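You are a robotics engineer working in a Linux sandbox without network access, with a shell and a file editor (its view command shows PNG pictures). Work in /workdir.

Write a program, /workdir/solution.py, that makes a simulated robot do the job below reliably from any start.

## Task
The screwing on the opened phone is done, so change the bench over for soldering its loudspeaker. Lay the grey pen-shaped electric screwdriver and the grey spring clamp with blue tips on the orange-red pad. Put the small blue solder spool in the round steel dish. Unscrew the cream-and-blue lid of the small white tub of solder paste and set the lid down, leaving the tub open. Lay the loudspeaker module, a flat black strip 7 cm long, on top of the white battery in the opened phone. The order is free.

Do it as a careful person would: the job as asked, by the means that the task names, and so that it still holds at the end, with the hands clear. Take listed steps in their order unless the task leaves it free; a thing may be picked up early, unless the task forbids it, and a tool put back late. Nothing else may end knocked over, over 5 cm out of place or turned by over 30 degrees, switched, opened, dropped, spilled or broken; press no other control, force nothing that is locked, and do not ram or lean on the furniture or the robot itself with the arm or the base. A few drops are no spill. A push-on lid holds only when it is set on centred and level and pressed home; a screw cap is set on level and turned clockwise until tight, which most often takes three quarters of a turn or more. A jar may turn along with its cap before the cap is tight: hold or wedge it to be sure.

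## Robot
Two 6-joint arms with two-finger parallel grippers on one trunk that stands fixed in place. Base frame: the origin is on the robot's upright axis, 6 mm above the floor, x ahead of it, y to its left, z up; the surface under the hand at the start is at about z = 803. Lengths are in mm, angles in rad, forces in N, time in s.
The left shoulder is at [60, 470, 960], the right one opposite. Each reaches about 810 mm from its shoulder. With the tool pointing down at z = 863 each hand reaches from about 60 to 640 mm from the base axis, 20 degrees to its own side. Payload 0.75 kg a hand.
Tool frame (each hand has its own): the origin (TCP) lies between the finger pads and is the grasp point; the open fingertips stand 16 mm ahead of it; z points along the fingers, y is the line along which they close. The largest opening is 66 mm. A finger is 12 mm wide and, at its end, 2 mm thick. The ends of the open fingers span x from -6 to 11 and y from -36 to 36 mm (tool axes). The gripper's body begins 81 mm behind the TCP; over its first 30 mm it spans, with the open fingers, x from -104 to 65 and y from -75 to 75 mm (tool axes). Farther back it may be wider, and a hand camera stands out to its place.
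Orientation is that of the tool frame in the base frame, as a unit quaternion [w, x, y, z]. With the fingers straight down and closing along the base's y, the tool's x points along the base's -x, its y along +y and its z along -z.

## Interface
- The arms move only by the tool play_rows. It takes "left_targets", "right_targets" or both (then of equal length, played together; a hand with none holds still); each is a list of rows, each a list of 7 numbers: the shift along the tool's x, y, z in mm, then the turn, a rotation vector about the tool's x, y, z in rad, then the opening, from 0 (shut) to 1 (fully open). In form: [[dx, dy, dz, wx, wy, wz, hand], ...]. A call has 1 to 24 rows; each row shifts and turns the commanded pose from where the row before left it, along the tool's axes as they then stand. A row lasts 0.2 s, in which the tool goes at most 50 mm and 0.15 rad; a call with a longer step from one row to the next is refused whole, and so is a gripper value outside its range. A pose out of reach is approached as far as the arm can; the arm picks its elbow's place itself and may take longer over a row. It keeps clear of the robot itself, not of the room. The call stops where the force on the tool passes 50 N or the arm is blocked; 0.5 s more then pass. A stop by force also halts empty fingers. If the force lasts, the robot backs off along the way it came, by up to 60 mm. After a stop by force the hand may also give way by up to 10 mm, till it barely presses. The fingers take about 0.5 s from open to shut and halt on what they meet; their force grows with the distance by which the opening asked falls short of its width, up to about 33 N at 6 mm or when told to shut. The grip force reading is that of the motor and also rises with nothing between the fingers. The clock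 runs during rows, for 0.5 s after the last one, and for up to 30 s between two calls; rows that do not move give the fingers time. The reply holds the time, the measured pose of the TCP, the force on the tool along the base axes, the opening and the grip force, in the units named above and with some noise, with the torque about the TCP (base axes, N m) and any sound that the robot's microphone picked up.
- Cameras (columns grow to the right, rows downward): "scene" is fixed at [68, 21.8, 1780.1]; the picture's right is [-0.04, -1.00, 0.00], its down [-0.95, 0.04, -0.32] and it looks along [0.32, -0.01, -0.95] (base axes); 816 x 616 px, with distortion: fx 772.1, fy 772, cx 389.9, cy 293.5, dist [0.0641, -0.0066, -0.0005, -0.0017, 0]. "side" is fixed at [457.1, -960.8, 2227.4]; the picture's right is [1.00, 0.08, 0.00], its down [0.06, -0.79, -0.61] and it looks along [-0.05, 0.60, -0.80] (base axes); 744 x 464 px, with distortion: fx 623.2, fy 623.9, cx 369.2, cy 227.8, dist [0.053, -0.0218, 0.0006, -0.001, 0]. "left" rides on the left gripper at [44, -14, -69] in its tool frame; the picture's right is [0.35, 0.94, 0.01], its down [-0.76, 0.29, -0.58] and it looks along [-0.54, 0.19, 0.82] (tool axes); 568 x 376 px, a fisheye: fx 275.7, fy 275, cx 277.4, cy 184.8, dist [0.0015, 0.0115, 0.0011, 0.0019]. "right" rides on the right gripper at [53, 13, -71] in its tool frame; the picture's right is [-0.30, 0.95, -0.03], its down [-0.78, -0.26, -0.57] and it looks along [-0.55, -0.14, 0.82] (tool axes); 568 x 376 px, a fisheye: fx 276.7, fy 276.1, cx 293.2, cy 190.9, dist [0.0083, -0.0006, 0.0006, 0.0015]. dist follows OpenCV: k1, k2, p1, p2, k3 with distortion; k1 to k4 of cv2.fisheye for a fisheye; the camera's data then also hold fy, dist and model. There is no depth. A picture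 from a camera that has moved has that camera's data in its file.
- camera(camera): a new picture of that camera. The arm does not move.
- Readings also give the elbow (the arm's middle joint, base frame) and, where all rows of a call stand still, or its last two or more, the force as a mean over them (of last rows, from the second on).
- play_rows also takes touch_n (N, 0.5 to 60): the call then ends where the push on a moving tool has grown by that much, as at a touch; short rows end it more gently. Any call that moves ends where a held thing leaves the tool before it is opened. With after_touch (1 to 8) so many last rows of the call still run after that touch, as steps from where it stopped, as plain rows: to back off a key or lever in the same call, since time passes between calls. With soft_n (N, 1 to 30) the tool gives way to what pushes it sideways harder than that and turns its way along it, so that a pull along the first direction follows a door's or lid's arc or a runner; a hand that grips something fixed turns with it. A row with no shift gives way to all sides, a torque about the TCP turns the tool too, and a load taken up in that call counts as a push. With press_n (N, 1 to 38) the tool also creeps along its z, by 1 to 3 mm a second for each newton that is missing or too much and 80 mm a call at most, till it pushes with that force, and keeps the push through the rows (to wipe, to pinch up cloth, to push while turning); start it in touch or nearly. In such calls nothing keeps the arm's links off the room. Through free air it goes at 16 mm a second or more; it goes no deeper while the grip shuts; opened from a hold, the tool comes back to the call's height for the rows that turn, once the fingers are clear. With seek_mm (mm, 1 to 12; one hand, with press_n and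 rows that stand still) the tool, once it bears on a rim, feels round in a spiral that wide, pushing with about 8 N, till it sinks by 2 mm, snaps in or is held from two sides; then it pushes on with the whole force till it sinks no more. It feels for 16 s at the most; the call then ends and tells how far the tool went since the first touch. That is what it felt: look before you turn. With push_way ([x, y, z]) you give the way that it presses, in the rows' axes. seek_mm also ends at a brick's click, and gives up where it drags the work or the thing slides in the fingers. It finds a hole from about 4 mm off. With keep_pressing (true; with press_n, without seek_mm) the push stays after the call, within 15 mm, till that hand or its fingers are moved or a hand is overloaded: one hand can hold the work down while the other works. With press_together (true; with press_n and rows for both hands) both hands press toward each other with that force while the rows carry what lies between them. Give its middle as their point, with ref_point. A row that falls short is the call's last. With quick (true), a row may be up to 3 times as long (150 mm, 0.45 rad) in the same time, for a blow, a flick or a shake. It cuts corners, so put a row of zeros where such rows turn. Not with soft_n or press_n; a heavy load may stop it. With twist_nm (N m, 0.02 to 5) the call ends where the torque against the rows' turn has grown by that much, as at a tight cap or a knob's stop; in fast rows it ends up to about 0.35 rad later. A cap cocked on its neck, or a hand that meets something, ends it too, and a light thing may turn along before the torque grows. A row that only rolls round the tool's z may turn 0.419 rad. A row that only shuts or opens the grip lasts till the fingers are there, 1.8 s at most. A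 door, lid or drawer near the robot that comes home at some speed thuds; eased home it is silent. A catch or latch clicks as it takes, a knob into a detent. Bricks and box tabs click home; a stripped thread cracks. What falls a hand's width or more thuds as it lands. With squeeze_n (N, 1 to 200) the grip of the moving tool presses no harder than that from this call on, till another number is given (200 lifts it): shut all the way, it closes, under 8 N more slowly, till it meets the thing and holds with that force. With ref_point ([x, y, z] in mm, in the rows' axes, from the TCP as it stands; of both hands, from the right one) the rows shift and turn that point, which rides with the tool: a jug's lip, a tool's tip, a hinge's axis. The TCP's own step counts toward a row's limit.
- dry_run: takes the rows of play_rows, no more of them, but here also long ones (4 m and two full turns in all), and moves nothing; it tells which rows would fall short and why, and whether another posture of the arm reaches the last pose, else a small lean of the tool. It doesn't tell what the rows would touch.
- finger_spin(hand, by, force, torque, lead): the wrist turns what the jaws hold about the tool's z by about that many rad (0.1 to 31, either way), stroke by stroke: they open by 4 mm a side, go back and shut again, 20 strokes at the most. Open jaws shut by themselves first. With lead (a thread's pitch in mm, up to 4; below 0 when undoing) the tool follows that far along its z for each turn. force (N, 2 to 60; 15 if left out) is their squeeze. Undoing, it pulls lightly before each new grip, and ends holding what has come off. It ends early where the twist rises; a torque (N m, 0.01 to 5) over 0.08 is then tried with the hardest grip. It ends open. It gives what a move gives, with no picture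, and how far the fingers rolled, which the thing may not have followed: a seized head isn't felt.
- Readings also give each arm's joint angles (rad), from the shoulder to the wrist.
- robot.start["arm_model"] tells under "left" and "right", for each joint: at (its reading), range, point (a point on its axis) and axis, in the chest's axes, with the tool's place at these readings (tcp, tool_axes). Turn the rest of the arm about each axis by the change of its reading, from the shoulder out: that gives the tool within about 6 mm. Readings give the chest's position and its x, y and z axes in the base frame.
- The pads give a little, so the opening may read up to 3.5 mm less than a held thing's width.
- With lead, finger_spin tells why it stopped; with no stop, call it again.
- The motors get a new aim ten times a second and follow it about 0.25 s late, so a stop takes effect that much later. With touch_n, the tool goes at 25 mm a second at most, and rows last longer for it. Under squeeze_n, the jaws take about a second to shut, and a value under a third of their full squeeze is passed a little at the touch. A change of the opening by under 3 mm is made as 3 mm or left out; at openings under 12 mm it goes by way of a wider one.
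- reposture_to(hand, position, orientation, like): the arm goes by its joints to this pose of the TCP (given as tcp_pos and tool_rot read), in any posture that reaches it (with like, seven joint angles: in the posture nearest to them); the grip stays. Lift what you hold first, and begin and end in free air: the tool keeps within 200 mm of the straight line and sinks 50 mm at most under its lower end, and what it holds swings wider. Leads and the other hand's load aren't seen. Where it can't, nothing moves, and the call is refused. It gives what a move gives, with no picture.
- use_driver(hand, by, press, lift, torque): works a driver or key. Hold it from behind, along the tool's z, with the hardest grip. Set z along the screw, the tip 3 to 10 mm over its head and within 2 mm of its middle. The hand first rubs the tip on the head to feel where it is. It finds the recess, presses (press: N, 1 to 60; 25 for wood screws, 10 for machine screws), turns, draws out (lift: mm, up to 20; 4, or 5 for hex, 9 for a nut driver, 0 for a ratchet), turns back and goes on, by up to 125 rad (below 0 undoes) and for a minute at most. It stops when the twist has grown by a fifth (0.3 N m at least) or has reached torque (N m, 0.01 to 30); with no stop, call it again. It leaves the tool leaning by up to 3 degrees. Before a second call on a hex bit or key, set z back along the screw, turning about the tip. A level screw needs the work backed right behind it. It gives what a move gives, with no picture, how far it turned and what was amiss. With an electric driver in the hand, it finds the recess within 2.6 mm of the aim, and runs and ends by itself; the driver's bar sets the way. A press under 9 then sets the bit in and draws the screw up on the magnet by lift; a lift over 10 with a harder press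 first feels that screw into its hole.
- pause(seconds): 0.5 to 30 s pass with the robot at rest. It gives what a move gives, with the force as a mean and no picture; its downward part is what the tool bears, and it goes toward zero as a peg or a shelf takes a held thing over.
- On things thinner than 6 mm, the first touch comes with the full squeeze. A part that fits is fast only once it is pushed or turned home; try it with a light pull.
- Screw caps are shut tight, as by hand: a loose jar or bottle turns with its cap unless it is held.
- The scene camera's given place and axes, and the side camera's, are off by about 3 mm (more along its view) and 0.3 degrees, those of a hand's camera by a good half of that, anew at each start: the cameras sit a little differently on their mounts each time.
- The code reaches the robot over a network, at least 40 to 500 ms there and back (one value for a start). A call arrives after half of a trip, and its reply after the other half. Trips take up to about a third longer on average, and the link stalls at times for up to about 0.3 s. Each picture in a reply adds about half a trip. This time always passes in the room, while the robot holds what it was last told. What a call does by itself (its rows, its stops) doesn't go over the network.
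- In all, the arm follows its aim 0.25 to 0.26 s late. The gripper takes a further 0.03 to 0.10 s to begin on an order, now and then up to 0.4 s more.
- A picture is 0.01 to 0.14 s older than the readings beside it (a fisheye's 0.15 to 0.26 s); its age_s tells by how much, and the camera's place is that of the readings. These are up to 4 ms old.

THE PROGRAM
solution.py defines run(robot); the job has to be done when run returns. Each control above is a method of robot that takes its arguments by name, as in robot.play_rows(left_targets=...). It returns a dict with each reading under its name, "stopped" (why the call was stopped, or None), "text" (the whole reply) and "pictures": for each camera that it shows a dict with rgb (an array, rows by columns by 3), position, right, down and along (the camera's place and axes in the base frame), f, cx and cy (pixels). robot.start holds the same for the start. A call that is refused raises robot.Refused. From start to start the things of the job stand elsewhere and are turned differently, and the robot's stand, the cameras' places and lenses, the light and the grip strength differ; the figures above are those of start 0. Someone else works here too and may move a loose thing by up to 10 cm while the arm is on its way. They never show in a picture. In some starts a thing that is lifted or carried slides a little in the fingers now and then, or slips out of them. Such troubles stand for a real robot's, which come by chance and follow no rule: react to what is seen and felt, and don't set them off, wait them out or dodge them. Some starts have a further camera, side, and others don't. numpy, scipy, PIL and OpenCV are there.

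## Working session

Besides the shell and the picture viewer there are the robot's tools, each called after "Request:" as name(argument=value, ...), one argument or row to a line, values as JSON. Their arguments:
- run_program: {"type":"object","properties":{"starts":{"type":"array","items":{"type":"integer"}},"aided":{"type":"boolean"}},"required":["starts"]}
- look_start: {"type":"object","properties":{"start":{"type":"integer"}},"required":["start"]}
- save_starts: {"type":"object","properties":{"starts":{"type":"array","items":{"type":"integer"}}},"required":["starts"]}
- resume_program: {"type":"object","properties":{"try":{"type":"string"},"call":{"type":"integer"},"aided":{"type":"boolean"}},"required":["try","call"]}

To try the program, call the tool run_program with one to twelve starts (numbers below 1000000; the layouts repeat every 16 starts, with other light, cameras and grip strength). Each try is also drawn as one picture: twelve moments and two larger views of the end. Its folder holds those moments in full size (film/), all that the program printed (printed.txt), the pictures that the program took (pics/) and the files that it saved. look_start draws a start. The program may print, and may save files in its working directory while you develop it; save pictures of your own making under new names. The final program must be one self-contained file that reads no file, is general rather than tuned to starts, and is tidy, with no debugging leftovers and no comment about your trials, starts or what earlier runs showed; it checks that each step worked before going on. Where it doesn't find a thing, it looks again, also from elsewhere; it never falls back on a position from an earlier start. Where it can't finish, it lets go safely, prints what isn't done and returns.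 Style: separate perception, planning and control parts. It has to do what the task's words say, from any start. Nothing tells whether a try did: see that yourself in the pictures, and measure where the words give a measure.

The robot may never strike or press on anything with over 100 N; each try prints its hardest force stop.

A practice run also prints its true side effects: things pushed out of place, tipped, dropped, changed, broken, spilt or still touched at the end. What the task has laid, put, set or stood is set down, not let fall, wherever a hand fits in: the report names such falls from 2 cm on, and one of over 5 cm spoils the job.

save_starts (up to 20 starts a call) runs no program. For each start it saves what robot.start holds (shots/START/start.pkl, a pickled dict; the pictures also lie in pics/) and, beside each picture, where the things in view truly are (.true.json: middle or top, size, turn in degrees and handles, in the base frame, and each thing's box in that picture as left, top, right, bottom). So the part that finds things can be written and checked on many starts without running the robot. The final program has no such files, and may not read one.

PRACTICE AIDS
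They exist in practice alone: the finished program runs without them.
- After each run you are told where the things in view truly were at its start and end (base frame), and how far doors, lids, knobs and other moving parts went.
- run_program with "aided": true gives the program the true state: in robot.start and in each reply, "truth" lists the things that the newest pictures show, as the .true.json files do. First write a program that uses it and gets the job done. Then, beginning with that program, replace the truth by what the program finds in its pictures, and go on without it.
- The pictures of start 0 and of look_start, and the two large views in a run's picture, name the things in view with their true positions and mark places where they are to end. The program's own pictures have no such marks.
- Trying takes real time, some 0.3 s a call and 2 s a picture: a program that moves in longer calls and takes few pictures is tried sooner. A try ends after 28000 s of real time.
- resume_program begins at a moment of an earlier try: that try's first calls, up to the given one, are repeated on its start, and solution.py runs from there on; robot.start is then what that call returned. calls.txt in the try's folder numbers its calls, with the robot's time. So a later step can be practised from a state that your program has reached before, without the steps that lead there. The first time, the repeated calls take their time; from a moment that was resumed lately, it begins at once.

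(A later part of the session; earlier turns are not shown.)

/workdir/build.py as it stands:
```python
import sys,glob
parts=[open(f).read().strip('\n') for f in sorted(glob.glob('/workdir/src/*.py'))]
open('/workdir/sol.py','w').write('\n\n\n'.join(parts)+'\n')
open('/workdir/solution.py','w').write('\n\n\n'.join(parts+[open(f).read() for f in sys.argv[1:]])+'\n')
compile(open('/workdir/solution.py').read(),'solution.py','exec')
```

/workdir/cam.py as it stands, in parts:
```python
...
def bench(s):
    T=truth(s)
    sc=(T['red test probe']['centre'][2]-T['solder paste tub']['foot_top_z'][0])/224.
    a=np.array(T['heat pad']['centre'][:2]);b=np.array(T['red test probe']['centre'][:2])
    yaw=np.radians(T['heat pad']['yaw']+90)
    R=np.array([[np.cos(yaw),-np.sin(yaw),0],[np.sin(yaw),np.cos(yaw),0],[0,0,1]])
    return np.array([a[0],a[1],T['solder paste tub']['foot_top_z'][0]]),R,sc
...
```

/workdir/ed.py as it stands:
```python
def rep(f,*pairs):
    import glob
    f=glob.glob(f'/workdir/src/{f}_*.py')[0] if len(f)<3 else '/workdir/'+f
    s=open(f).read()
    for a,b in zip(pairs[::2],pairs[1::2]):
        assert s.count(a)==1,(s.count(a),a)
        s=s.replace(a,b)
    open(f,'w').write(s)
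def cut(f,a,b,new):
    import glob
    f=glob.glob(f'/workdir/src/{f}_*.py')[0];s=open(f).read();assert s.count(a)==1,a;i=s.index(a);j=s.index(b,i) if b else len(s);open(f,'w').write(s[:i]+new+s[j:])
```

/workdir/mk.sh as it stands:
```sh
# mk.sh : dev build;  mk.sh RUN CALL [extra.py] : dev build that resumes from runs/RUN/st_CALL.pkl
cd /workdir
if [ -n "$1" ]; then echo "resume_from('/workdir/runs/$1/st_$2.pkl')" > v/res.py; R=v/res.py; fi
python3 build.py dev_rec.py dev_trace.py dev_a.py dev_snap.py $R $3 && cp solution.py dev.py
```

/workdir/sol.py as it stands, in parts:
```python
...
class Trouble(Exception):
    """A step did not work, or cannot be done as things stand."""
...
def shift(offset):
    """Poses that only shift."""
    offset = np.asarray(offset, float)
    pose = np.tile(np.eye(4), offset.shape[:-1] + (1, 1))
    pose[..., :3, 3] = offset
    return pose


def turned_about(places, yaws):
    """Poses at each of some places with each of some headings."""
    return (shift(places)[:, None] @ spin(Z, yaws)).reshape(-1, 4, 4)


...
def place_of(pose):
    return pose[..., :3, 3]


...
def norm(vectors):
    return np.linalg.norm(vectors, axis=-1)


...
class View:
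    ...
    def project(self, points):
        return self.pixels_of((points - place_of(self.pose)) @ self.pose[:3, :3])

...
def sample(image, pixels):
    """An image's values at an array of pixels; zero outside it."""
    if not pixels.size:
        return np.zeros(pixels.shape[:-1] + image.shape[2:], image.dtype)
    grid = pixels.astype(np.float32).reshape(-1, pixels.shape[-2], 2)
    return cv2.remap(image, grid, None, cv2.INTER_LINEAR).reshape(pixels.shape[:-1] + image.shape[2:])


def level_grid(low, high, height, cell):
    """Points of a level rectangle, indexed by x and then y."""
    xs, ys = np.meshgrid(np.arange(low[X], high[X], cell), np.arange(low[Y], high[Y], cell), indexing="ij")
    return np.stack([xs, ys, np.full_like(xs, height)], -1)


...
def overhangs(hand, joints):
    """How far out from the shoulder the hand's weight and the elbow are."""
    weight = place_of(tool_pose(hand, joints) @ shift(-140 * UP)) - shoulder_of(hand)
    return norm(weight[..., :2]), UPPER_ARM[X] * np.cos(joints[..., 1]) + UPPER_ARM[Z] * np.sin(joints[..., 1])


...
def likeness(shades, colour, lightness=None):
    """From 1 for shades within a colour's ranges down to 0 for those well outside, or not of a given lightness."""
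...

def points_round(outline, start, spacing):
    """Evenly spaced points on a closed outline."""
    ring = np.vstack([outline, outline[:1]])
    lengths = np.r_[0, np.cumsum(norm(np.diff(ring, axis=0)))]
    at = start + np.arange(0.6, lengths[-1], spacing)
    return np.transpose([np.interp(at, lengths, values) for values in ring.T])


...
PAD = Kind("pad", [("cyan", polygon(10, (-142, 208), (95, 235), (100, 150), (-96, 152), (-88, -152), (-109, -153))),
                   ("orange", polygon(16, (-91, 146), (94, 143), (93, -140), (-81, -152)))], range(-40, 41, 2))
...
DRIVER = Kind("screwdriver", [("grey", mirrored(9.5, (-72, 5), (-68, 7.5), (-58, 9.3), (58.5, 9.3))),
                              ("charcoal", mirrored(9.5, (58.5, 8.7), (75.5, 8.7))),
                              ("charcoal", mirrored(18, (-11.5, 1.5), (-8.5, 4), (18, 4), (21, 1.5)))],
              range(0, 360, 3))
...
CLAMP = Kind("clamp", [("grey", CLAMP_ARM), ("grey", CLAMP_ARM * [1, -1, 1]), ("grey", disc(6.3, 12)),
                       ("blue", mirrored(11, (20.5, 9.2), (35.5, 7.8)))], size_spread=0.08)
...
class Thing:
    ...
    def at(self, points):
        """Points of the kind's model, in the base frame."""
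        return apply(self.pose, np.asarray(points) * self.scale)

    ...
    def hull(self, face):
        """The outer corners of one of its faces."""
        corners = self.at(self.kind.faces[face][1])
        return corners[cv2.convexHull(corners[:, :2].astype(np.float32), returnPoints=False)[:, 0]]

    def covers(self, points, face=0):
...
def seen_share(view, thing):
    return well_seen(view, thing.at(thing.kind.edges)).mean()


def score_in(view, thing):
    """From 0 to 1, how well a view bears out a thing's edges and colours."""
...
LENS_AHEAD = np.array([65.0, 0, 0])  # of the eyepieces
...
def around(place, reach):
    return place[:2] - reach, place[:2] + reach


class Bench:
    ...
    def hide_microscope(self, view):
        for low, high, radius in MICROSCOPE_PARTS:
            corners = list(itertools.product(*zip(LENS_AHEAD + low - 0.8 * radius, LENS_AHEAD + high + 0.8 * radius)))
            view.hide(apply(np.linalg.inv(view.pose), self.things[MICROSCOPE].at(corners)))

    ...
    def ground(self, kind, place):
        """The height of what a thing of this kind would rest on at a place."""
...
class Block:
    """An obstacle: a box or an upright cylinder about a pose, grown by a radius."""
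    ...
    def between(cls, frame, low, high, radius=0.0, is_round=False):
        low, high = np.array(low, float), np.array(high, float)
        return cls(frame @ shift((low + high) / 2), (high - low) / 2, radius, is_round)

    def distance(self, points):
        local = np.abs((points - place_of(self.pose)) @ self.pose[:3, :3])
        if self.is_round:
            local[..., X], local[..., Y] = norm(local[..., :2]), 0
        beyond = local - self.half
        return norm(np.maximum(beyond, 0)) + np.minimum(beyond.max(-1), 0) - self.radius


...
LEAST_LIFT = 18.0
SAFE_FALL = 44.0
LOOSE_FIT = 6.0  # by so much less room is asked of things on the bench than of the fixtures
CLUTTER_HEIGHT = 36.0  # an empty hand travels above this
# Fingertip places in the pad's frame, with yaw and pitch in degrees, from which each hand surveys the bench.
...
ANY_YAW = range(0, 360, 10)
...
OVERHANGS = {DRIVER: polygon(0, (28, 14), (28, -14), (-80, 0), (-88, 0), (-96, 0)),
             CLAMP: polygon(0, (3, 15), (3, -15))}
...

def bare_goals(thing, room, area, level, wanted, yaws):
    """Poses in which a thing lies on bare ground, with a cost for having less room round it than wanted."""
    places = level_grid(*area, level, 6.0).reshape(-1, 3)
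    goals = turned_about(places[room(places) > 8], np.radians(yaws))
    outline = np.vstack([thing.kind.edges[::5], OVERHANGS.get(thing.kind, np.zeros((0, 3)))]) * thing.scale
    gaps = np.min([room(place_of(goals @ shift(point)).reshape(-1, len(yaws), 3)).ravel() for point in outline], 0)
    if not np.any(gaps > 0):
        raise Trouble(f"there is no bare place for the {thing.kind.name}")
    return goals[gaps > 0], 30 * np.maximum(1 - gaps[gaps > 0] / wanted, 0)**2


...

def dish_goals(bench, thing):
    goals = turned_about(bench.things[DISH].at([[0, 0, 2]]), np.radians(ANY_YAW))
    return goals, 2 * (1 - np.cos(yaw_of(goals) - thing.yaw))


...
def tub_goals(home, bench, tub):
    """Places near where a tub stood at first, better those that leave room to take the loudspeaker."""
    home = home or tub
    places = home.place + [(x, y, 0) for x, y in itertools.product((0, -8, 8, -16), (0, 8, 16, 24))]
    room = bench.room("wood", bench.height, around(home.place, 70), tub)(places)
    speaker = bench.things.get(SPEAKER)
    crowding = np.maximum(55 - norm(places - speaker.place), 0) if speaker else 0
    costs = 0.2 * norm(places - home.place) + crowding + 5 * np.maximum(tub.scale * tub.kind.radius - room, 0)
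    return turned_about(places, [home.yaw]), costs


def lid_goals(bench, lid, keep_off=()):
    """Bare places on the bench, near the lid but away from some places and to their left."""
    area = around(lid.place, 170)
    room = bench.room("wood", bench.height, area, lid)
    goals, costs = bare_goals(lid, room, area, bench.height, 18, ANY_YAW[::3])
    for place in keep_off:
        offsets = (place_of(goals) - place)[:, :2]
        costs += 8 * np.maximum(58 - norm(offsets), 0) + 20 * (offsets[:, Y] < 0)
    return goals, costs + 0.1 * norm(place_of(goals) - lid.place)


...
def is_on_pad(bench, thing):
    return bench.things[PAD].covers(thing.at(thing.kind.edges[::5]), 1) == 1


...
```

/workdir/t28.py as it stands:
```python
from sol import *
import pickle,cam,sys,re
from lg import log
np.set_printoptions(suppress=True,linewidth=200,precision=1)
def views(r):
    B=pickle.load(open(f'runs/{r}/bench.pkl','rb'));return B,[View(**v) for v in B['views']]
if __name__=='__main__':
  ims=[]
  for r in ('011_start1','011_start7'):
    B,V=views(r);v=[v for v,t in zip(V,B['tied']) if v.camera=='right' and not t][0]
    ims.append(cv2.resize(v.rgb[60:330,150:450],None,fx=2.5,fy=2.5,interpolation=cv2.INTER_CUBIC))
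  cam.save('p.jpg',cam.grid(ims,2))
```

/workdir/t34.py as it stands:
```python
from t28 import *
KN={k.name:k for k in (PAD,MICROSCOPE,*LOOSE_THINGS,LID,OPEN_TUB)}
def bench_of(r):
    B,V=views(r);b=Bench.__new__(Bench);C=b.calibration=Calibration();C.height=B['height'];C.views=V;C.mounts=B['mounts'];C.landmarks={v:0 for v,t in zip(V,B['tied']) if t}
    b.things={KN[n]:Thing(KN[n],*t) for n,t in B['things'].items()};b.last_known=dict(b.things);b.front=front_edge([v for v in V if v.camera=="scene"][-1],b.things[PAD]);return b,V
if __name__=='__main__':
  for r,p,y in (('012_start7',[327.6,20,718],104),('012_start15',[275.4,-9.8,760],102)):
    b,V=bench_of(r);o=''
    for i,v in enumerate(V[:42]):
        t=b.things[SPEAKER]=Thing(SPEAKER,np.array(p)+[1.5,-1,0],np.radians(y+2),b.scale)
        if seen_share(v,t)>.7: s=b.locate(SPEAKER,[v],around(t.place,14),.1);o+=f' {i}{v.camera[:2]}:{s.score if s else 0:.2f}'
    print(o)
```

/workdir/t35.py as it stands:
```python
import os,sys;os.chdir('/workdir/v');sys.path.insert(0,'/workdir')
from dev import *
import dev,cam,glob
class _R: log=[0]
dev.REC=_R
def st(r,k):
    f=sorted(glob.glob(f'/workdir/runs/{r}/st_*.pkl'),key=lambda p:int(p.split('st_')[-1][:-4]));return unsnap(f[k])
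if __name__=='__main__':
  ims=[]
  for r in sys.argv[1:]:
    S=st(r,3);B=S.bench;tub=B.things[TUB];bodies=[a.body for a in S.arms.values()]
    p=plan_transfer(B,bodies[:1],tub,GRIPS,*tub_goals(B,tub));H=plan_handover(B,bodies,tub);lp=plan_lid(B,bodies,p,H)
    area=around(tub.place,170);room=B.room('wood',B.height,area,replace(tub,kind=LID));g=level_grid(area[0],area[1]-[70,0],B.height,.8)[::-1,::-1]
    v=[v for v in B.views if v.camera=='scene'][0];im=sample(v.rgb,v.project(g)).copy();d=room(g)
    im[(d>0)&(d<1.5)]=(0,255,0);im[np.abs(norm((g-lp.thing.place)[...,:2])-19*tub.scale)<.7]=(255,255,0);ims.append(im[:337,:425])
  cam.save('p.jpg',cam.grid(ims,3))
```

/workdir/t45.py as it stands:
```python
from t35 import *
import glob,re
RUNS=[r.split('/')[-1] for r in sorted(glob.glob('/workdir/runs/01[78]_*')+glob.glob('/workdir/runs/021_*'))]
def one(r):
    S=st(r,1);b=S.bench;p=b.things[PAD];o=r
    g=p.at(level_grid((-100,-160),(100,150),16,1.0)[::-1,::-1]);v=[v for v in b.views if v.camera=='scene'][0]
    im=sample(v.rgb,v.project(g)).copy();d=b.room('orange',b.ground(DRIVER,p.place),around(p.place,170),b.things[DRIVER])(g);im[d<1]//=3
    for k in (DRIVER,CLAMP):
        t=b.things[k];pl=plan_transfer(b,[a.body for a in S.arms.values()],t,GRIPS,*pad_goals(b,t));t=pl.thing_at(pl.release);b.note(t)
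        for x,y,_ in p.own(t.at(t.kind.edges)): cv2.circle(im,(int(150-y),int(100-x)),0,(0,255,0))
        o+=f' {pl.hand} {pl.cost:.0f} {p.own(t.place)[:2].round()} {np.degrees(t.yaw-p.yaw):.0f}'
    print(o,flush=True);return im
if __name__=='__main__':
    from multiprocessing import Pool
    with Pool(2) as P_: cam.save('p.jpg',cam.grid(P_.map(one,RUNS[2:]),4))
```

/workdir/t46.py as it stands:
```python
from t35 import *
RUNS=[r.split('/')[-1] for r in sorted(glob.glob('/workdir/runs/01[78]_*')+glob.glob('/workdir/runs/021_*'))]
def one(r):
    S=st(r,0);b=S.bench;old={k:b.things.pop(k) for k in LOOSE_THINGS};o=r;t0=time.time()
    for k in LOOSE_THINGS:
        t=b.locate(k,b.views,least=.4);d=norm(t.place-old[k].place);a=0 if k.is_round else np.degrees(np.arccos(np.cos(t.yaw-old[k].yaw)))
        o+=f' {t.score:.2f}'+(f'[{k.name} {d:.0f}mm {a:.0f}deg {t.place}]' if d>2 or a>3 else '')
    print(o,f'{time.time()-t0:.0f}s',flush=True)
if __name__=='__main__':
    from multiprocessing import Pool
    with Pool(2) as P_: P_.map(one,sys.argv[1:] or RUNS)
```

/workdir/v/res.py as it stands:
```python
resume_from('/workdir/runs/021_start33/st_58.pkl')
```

```bash
cd /workdir && export OMP_NUM_THREADS=1 OPENBLAS_NUM_THREADS=1; sed -i "s#^RUNS=.*#RUNS=[r.split('/')[-1] for r in sorted(glob.glob(f'/workdir/runs/{sys.argv[1]}*'))]#; s/RUNS\[2:\]/RUNS/" t45.py; python3 t45.py 025; grep -h "approach clamp\|approach screw" runs/025_start42/trace.txt
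```

```text
025_start36 right 2 [-2. -2.] -134 right 11 [ 26. -36.] 46
025_start34 right 2 [-3. -9.] -133 right 24 [-40.  19.] 67
025_start35 right 5 [-2. -2.] -139 right 14 [ 17. -43.] -129
025_start37 right 17 [-3. -8.] -135 right 35 [-49.  14.] -135
025_start38 right 8 [ -0. -16.] -143 right 27 [-45.  13.] -133
025_start40 right 15 [ -1. -14.] -148 right 22 [-40.  21.] 62
025_start39 right 13 [-3. -9.] -136 right 35 [-48.  17.] -136
025_start41 right 13 [-2. -2.] -137 right 30 [ 19. -45.] -127
025_start42 right 22 [-15. -13.] -122 right 30 [ 27. -39.] 38
025_start43 right 8 [-2. -9.] -131 right 32 [-49.  12.] -131
63 approach screwdriver right cost 21 [27.7  0.   2.5] yaw 0 pitch 12 goal [521.6 -58.5 822.8]
81 approach clamp right cost 34 [3.4 0.  2.1] yaw -180 pitch 12 goal [461.6 -28.5 822.5]
```

View /workdir/v/p.jpg

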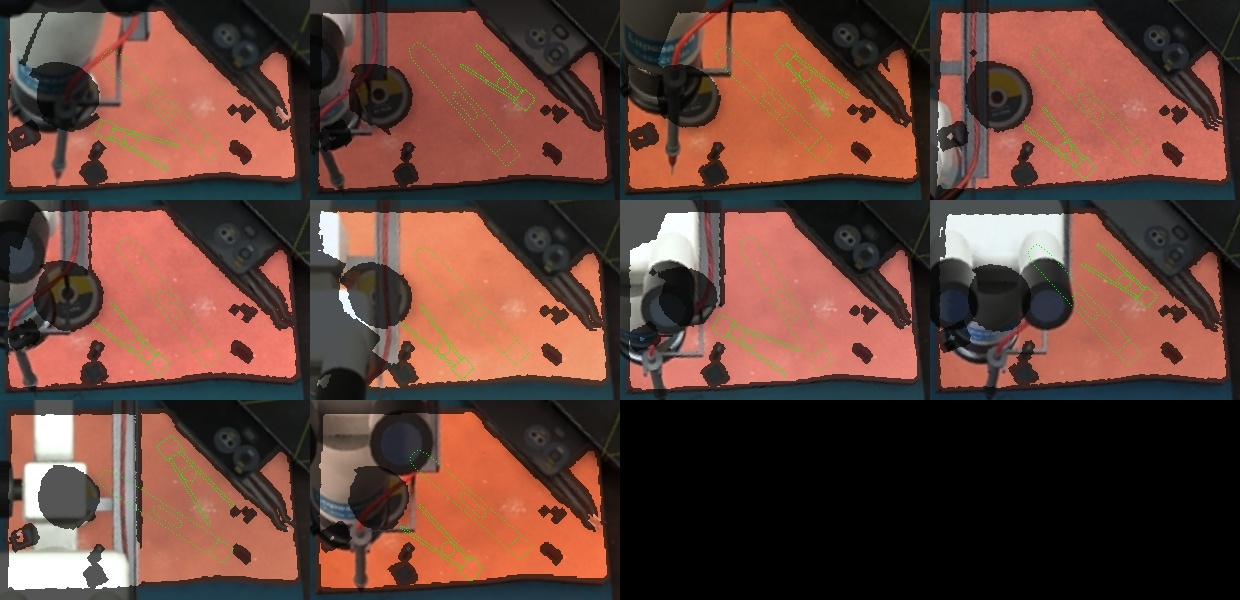

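```bash
cd /workdir && export OMP_NUM_THREADS=1 OPENBLAS_NUM_THREADS=1; grep -c former_miss src/g_control.py; python3 - <<'E'
from ed import *
cut('f','def bare_goals','def dish_goals','''def footprint(thing):
    return np.vstack([thing.kind.edges[::5], OVERHANGS.get(thing.kind, np.zeros((0, 3)))]) * thing.scale


def crowding(gaps):
    return 30 * np.maximum(1 - gaps / AMPLE_ROOM, 0)**2


def bare_goals(thing, room, area, level, yaws):
    """Poses in which a thing lies on bare ground, with a cost for having little room round it; the best first."""
    places = level_grid(*area, level, 6.0).reshape(-1, 3)
    goals = turned_about(places[room(places) > 8], np.radians(yaws))
    gaps = np.min([room(place_of(goals @ shift(point)).reshape(-1, len(yaws), 3)).ravel()
                   for point in footprint(thing)], 0)
    if not np.any(gaps > 0):
        raise Trouble(f"there is no bare place for the {thing.kind.name}")
    order = np.argsort(-gaps)[:np.sum(gaps > 0)]
    return goals[order], crowding(gaps[order])


def pad_goals(bench, thing):
    """Bare places on the pad; for the screwdriver better those that leave the clamp a good one too."""
    pad, clamp = bench.things[PAD], bench.things.get(CLAMP)
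    area, level = around(pad.place, 170), bench.ground(thing.kind, pad.place)
    room = bench.room("orange", level, area, thing)
    goals, costs = bare_goals(thing, room, area, level, ANY_YAW)
    if thing.kind is DRIVER and clamp and not is_on_pad(bench, clamp):
        clamp_goals, clamp_costs = (each[:2400:2] for each in bare_goals(clamp, room, area, level, ANY_YAW))
        points = place_of(clamp_goals[:, None] @ shift(footprint(clamp)[::-6]))
        shapes = [Block.between(goal, thing.scale * thing.kind.low, thing.scale * thing.kind.high)
                  for goal in goals[:600]]
        left_over = [np.maximum(clamp_costs, crowding(shape.distance(points).min(1) - 3)).min() for shape in shapes]
        goals, costs = goals[:600], costs[:600] + left_over
    return goals, costs + 0.03 * norm(place_of(goals) - pad.place)


''')
rep('f','''SAFE_FALL = 44.0
''','''SAFE_FALL = 44.0
AMPLE_ROOM = 17.0  # round a thing that is set down
''','bench.height, 18, ANY_YAW[::3])','bench.height, ANY_YAW[::3])','''    crowding = np.maximum(55''','''    in_the_way = np.maximum(55''',''' + crowding + 5''',''' + in_the_way + 5''')
E
python3 build.py; time python3 t45.py 025
```

```text
2
025_start36 right 2 [-2. -2.] -134 right 11 [ 26. -36.] 46
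025_start34 right 2 [-3. -9.] -133 right 24 [-40.  19.] 67
025_start35 right 5 [-2. -2.] -139 right 14 [ 17. -43.] -129
025_start37 right 17 [-3. -8.] -135 right 35 [-49.  14.] -135
025_start38 right 8 [ -0. -16.] -143 right 27 [-45.  13.] -133
025_start40 right 15 [ -1. -14.] -148 right 22 [-40.  21.] 62
025_start39 right 13 [-3. -9.] -136 right 35 [-48.  17.] -136
025_start41 right 13 [-2. -2.] -137 right 30 [ 19. -45.] -127
025_start42 right 22 [-15. -13.] -122 right 30 [ 27. -39.] 38
025_start43 right 8 [-2. -9.] -131 right 32 [-49.  12.] -131
real	0m20.903s
user	0m36.304s
sys	0m0.452s
```

View /workdir/v/p.jpg

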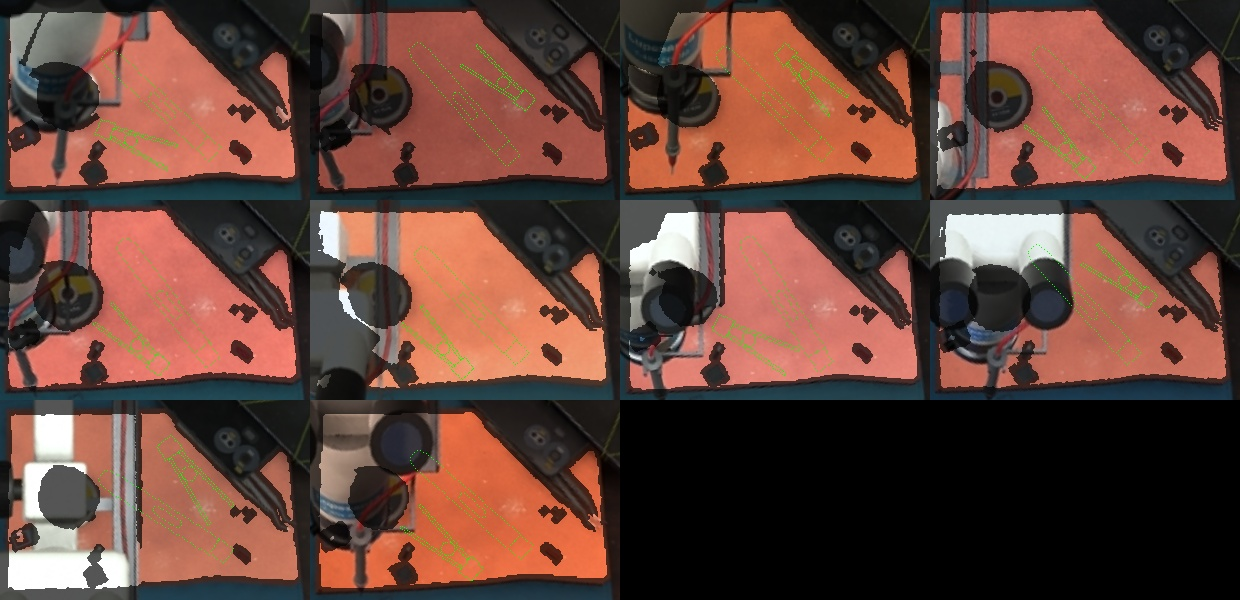

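```bash
cd /workdir && export OMP_NUM_THREADS=1 OPENBLAS_NUM_THREADS=1; head -c 300 t35.py; sh mk.sh; python3 t45.py 025
```

```text
import os,sys;os.chdir('/workdir/v');sys.path.insert(0,'/workdir')
from dev import *
import dev,cam,glob
class _R: log=[0]
dev.REC=_R
def st(r,k):
    f=sorted(glob.glob(f'/workdir/runs/{r}/st_*.pkl'),key=lambda p:int(p.split('st_')[-1][:-4]));return unsnap(f[k])
if __name__=='__main__':
  ims=[]
  025_start36 right 2 [16. -0.] -124 right 8 [-33.   7.] 66
025_start34 right 4 [-2. -2.] -133 right 15 [ 29. -36.] 47
025_start35 right 5 [-2. -2.] -139 right 13 [ 17. -43.] -129
025_start37 right 18 [-9. -7.] -135 right 37 [ 18. -46.] -135
025_start38 right 11 [ -0. -16.] -143 right 27 [-45.  13.] -133
025_start40 right 17 [  5. -26.] -138 right 10 [-39.   3.] -128
025_start39 right 16 [ 10. -10.] -126 right 21 [-43.   2.] -126
025_start41 right 16 [-2. -2.] -137 right 30 [ 19. -45.] -127
025_start42 right 27 [-58. -54.] -82 right 17 [ 15. -33.] 28
025_start43 right 11 [-9. -9.] -131 right 31 [ 24. -36.] -121
```

View /workdir/v/p.jpg

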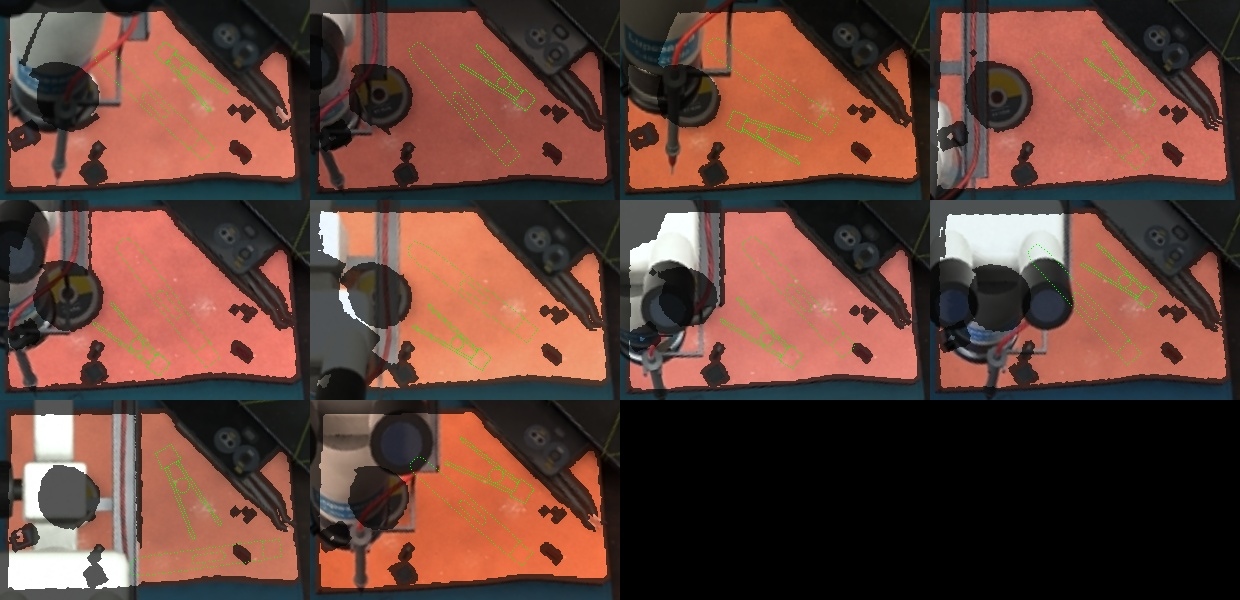

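```bash
cd /workdir && export OMP_NUM_THREADS=1 OPENBLAS_NUM_THREADS=1; python3 - <<'E'
from ed import *
rep('f','''    return np.vstack([thing.kind.edges[::5], OVERHANGS.get(thing.kind, np.zeros((0, 3)))]) * thing.scale
''','''    """Points that need bare ground: on a thing's outline, along its middle and where it overhangs."""
    kind = thing.kind
    middle = np.linspace(kind.low, kind.high, 20) * [1, 0, 0]
    return np.vstack([kind.edges[::5], middle, OVERHANGS.get(kind, np.zeros((0, 3)))]) * thing.scale
''')
rep('dd','''            corners = list(itertools.product(*zip(LENS_AHEAD + low - 0.8 * radius, LENS_AHEAD + high + 0.8 * radius)))
''','''            border = max(0.8 * radius, 5)
            corners = list(itertools.product(*zip(LENS_AHEAD + low - border, LENS_AHEAD + high + border)))
''')
E
sh mk.sh; python3 t45.py 025; python3 t46.py 025_start37 025_start42 025_start41 021_start32 2>&1 | cut -c1-220; grep -h "locate \(pad\|micro\)" runs/025*/trace.txt | awk '{print $3,$(NF-1)}' | sort | awk '!s[$1]++'
```

```text
025_start36 right 1 [-2. -2.] -134 right 11 [ 26. -36.] 46
025_start34 right 5 [-3. -9.] -133 right 23 [-40.  19.] 67
025_start35 right 5 [-2. -2.] -139 right 13 [ 17. -43.] -129
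025_start37 right 17 [-3. -8.] -135 right 36 [-49.  14.] -135
025_start38 right 13 [ -0. -16.] -143 right 27 [-39.  13.] -163
025_start40 right 17 [  5. -26.] -138 right 12 [-39.  -4.] -138
025_start39 right 15 [-2. -2.] -136 right 28 [ 20. -45.] -126
025_start41 right 14 [-2. -2.] -137 right 30 [ 19. -45.] -127
025_start42 right 29 [-50.  -6.] -102 right 18 [-10. -50.] -142
025_start43 right 10 [-9. -9.] -131 right 31 [ 24. -36.] -121
025_start37 0.76 0.84 0.92 0.86 0.73 0.73 0.72 9s
025_start42 0.70 0.86 0.94 0.88 0.73 0.71 0.71 10s
025_start41 0.77 0.88 0.94 0.89 0.72 0.72 0.71 10s
021_start32 0.76 0.78 0.92 0.83 0.72 0.73 0.66[loudspeaker 385mm 138deg [371.5  86.8 804.2]] 11s
microscope 0.57)
pad 0.3)
```

```bash
cd /workdir && export OMP_NUM_THREADS=1 OPENBLAS_NUM_THREADS=1; python3 - <<'E'
from ed import *
rep('f','''        points = place_of(clamp_goals[:, None] @ shift(footprint(clamp)[::-6]))''','''        points = place_of(clamp_goals[:, None] @ shift(outer_corners(footprint(clamp))))''')
rep('d','''        corners = self.at(self.kind.faces[face][1])
        return corners[cv2.convexHull(corners[:, :2].astype(np.float32), returnPoints=False)[:, 0]]
''','''        return outer_corners(self.at(self.kind.faces[face][1]))
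''','''def points_round(''','''def outer_corners(points):
    return points[cv2.convexHull(points[:, :2].astype(np.float32), returnPoints=False)[:, 0]]


def points_round(''')
E
sh mk.sh; python3 t45.py 025 | awk '{printf "%s/%s ",$3,$(NF-3)}'; echo; for r in runs/02[15]*; do echo -n "${r: -2}:$(grep -h "locate pad" $r/trace.txt | awk '{print $(NF-1)}' | sort | head -1) "; done; cat cam.py | head -30; df -h . | tail -1
```

```text
2/[ 5/[ 6/11 18/[ 15/27 19/10 18/23 17/[ 34/18 12/31 
28:0.4) 29:0.52) 30:0.48) 31:0.48) 32:0.43) 33:0.45) 34:0.52) 35:0.47) 36:0.52) 37:0.35) 38:0.48) 39:0.35) 40:0.39) 41:0.51) 42:0.3) 43:0.46) import numpy as np, cv2, pickle, json
class Cam:
    def __init__(s,p):
        s.rgb=p.get('rgb'); s.pos=np.array(p['position'],float)
        R=np.array([p['right'],p['down'],p['along']],float)
        u,_,vt=np.linalg.svd(R); s.R=u@vt
        s.fx=p['f'];s.fy=p.get('fy',p['f']);s.cx=p['cx'];s.cy=p['cy'];s.d=np.array(p.get('dist',[0]*5),float);s.fish=p.get('model')=='fisheye'
    def project(s,P):
        Q=(np.asarray(P,float)-s.pos)@s.R.T
        x,y,z=Q[...,0],Q[...,1],Q[...,2]
        d=s.d
        if s.fish:
            r=np.hypot(x,y)+1e-9; t=np.arctan2(r,z); t2=t*t
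            k=t*(1+t2*(d[0]+t2*(d[1]+t2*(d[2]+t2*d[3]))))/r
            a,b=x*k,y*k
        else:
            x=x/z;y=y/z;r2=x*x+y*y;k=1+r2*(d[0]+r2*(d[1]+r2*d[4]))
            a=x*k+2*d[2]*x*y+d[3]*(r2+2*x*x); b=y*k+d[2]*(r2+2*y*y)+2*d[3]*x*y
        return np.stack([s.fx*a+s.cx,s.fy*b+s.cy],-1)
    def ortho(s,z,x0,x1,y0,y1,res=1.0):
        xs=np.arange(x1,x0,-res);ys=np.arange(y1,y0,-res)
        X,Y=np.meshgrid(xs,ys,indexing='ij')
        uv=s.project(np.stack([X,Y,np.full_like(X,z,dtype=float)],-1)).astype(np.float32)
        return cv2.remap(s.rgb,uv[...,0],uv[...,1],cv2.INTER_CUBIC)
def load(s): return pickle.load(open(f'/workdir/shots/{s}/start.pkl','rb'))
def truth(s):
    T={}
    import glob
    for k in [s]+[j for j in range(s%16,200,16) if j!=s]:
      for f in glob.glob(f'/workdir/shots/{k}/pics/*.true.json'):
/dev/vda        252G   11G   71G  14% /
```

Request:
save_starts(
  starts=[100,101,102,103,104,105,106,107,108,109,110,111,112,113,114,115,116,117,118,119],
)

```text
shots/100: start.pkl, pics/000_scene.true.json, pics/000_right.true.json, pics/000_left.true.json, pics/000_side.true.json
shots/101: start.pkl, pics/000_scene.true.json, pics/000_right.true.json, pics/000_left.true.json, pics/000_side.true.json
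shots/102: start.pkl, pics/000_scene.true.json, pics/000_right.true.json, pics/000_left.true.json, pics/000_side.true.json
shots/103: start.pkl, pics/000_scene.true.json, pics/000_right.true.json, pics/000_left.true.json, pics/000_side.true.json
shots/104: start.pkl, pics/000_scene.true.json, pics/000_right.true.json, pics/000_left.true.json, pics/000_side.true.json
shots/105: start.pkl, pics/000_scene.true.json, pics/000_right.true.json, pics/000_left.true.json, pics/000_side.true.json
shots/106: start.pkl, pics/000_scene.true.json, pics/000_right.true.json, pics/000_left.true.json, pics/000_side.true.json
shots/107: start.pkl, pics/000_scene.true.json, pics/000_right.true.json, pics/000_left.true.json, pics/000_side.true.json
shots/108: start.pkl, pics/000_scene.true.json, pics/000_right.true.json, pics/000_left.true.json, pics/000_side.true.json
shots/109: start.pkl, pics/000_scene.true.json, pics/000_right.true.json, pics/000_left.true.json, pics/000_side.true.json
shots/110: start.pkl, pics/000_scene.true.json, pics/000_right.true.json, pics/000_left.true.json, pics/000_side.true.json
shots/111: start.pkl, pics/000_scene.true.json, pics/000_right.true.json, pics/000_left.true.json, pics/000_side.true.json
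shots/112: start.pkl, pics/000_scene.true.json, pics/000_right.true.json, pics/000_left.true.json, pics/000_side.true.json
shots/113: start.pkl, pics/000_scene.true.json, pics/000_right.true.json, pics/000_left.true.json, pics/000_side.true.json
shots/114: start.pkl, pics/000_scene.true.json, pics/000_right.true.json, pics/000_left.true.json, pics/000_side.true.json
shots/115: start.pkl, pics/000_scene.true.json, pics/000_right.true.json, pics/000_left.true.json, pics/000_side.true.json
shots/116: start.pkl, pics/000_scene.true.json, pics/000_right.true.json, pics/000_left.true.json, pics/000_side.true.json
shots/117: start.pkl, pics/000_scene.true.json, pics/000_right.true.json, pics/000_left.true.json, pics/000_side.true.json
shots/118: start.pkl, pics/000_scene.true.json, pics/000_right.true.json, pics/000_left.true.json, pics/000_side.true.json
shots/119: start.pkl, pics/000_scene.true.json, pics/000_right.true.json, pics/000_left.true.json, pics/000_side.true.json
```

```bash
cd /workdir && export OMP_NUM_THREADS=1 OPENBLAS_NUM_THREADS=1; python3 build.py; cat > t51.py <<'E'
# pad's shades and score parts, in the first scene view of each run
from t34 import *
import glob
for run in sorted(glob.glob('runs/02[15]*')+glob.glob('runs/01[78]*')):
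    b,V=bench_of(run[5:]);t=b.things[PAD];v=[v for v in V if v.camera=='scene'][0];o=run[-2:]
    for c,sp in PAD.spots.items():
        px=v.project(t.at(sp));sh=sample(v.shades,px)[sample(v.valid,px)>0];o+=f' {np.median(sh,0).astype(float).round(2).tolist()} {likeness(sh,c).mean():.2f}'
    print(o,f'{seen_share(v,t):.2f} {score_in(v,t):.2f}')
E
python3 t51.py
```

```text
20 [4.74, -0.71, 0.24] 0.97 [4.72, 0.63, -0.36] 0.82 0.80 0.60
21 [5.14, -0.68, 0.2] 1.00 [4.92, 0.53, -0.27] 0.79 0.68 0.53
22 [4.96, -0.68, 0.2] 0.98 [4.91, 0.65, -0.14] 0.81 0.77 0.58
24 [5.12, -0.71, 0.19] 0.98 [5.03, 0.52, -0.13] 0.77 0.87 0.57
25 [5.0, -0.74, 0.13] 0.98 [4.89, 0.61, -0.1] 0.74 0.75 0.58
27 [4.99, -0.7, 0.2] 0.97 [4.78, 0.62, -0.22] 0.81 0.76 0.59
16 [5.2, -0.64, 0.12] 0.99 [5.06, 0.54, -0.18] 0.80 0.63 0.47
18 [4.87, -0.65, 0.22] 1.00 [4.76, 0.59, -0.26] 0.81 0.68 0.53
19 [5.05, -0.61, 0.24] 0.99 [4.88, 0.58, -0.12] 0.79 0.74 0.55
23 [5.17, -0.7, 0.17] 0.98 [5.02, 0.52, -0.27] 0.78 0.90 0.58
26 [5.11, -0.67, 0.19] 1.00 [4.91, 0.64, -0.22] 0.80 0.65 0.49
27 [4.99, -0.7, 0.2] 0.98 [4.78, 0.62, -0.22] 0.81 0.76 0.59
28 [5.11, -0.55, 0.18] 1.00 [4.91, 0.65, -0.18] 0.80 0.56 0.44
29 [4.95, -0.74, 0.15] 0.97 [4.89, 0.6, -0.38] 0.77 0.84 0.58
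30 [4.9, -0.6, 0.21] 0.97 [4.89, 0.48, -0.23] 0.76 0.80 0.56
31 [5.03, -0.6, 0.19] 1.00 [4.86, 0.54, -0.17] 0.78 0.72 0.56
32 [5.17, -0.53, 0.17] 1.00 [4.93, 0.55, -0.24] 0.78 0.61 0.48
33 [5.06, -0.73, 0.24] 1.00 [5.01, 0.64, -0.21] 0.80 0.68 0.51
34 [4.98, -0.8, 0.16] 0.98 [4.95, 0.59, -0.13] 0.77 0.86 0.57
35 [4.74, -0.67, 0.12] 1.00 [4.67, 0.57, -0.11] 0.80 0.71 0.53
36 [5.0, -0.73, 0.21] 0.98 [4.8, 0.61, -0.27] 0.78 0.84 0.52
37 [5.04, -0.66, 0.16] 1.00 [4.88, 0.59, -0.12] 0.80 0.54 0.41
38 [5.14, -0.74, 0.17] 1.00 [5.0, 0.62, -0.08] 0.80 0.70 0.55
39 [5.2, -0.52, 0.14] 1.00 [5.03, 0.52, -0.25] 0.79 0.52 0.39
40 [5.12, -0.59, 0.17] 1.00 [5.01, 0.56, -0.06] 0.77 0.66 0.49
41 [5.01, -0.64, 0.28] 0.98 [4.87, 0.59, -0.16] 0.73 0.77 0.57
42 [5.09, -0.59, 0.24] 0.95 [4.86, 0.52, -0.16] 0.70 0.55 0.36
43 [5.05, -0.65, 0.25] 0.98 [4.84, 0.57, -0.35] 0.79 0.77 0.58
```

```bash
cd /workdir && wc -l src/*.py && cat ed.py mk.sh build.py
```

```text
   155 src/a_geometry.py
   116 src/b_views.py
   300 src/c_calibration.py
   268 src/d_things.py
   205 src/dd_bench.py
   155 src/e_space.py
   372 src/f_plans.py
   165 src/g_control.py
   286 src/h_station.py
   209 src/i_job.py
  2231 total
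def rep(f,*pairs):
    import glob
    f=glob.glob(f'/workdir/src/{f}_*.py')[0] if len(f)<3 else '/workdir/'+f
    s=open(f).read()
    for a,b in zip(pairs[::2],pairs[1::2]):
        assert s.count(a)==1,(s.count(a),a)
        s=s.replace(a,b)
    open(f,'w').write(s)
def cut(f,a,b,new):
    import glob
    f=glob.glob(f'/workdir/src/{f}_*.py')[0];s=open(f).read();assert s.count(a)==1,a;i=s.index(a);j=s.index(b,i) if b else len(s);open(f,'w').write(s[:i]+new+s[j:])
# mk.sh : dev build;  mk.sh RUN CALL [extra.py] : dev build that resumes from runs/RUN/st_CALL.pkl
cd /workdir
if [ -n "$1" ]; then echo "resume_from('/workdir/runs/$1/st_$2.pkl')" > v/res.py; R=v/res.py; fi
python3 build.py dev_rec.py dev_trace.py dev_a.py dev_snap.py $R $3 && cp solution.py dev.py
import sys,glob
parts=[open(f).read().strip('\n') for f in sorted(glob.glob('/workdir/src/*.py'))]
open('/workdir/sol.py','w').write('\n\n\n'.join(parts)+'\n')
open('/workdir/solution.py','w').write('\n\n\n'.join(parts+[open(f).read() for f in sys.argv[1:]])+'\n')
compile(open('/workdir/solution.py').read(),'solution.py','exec')
```

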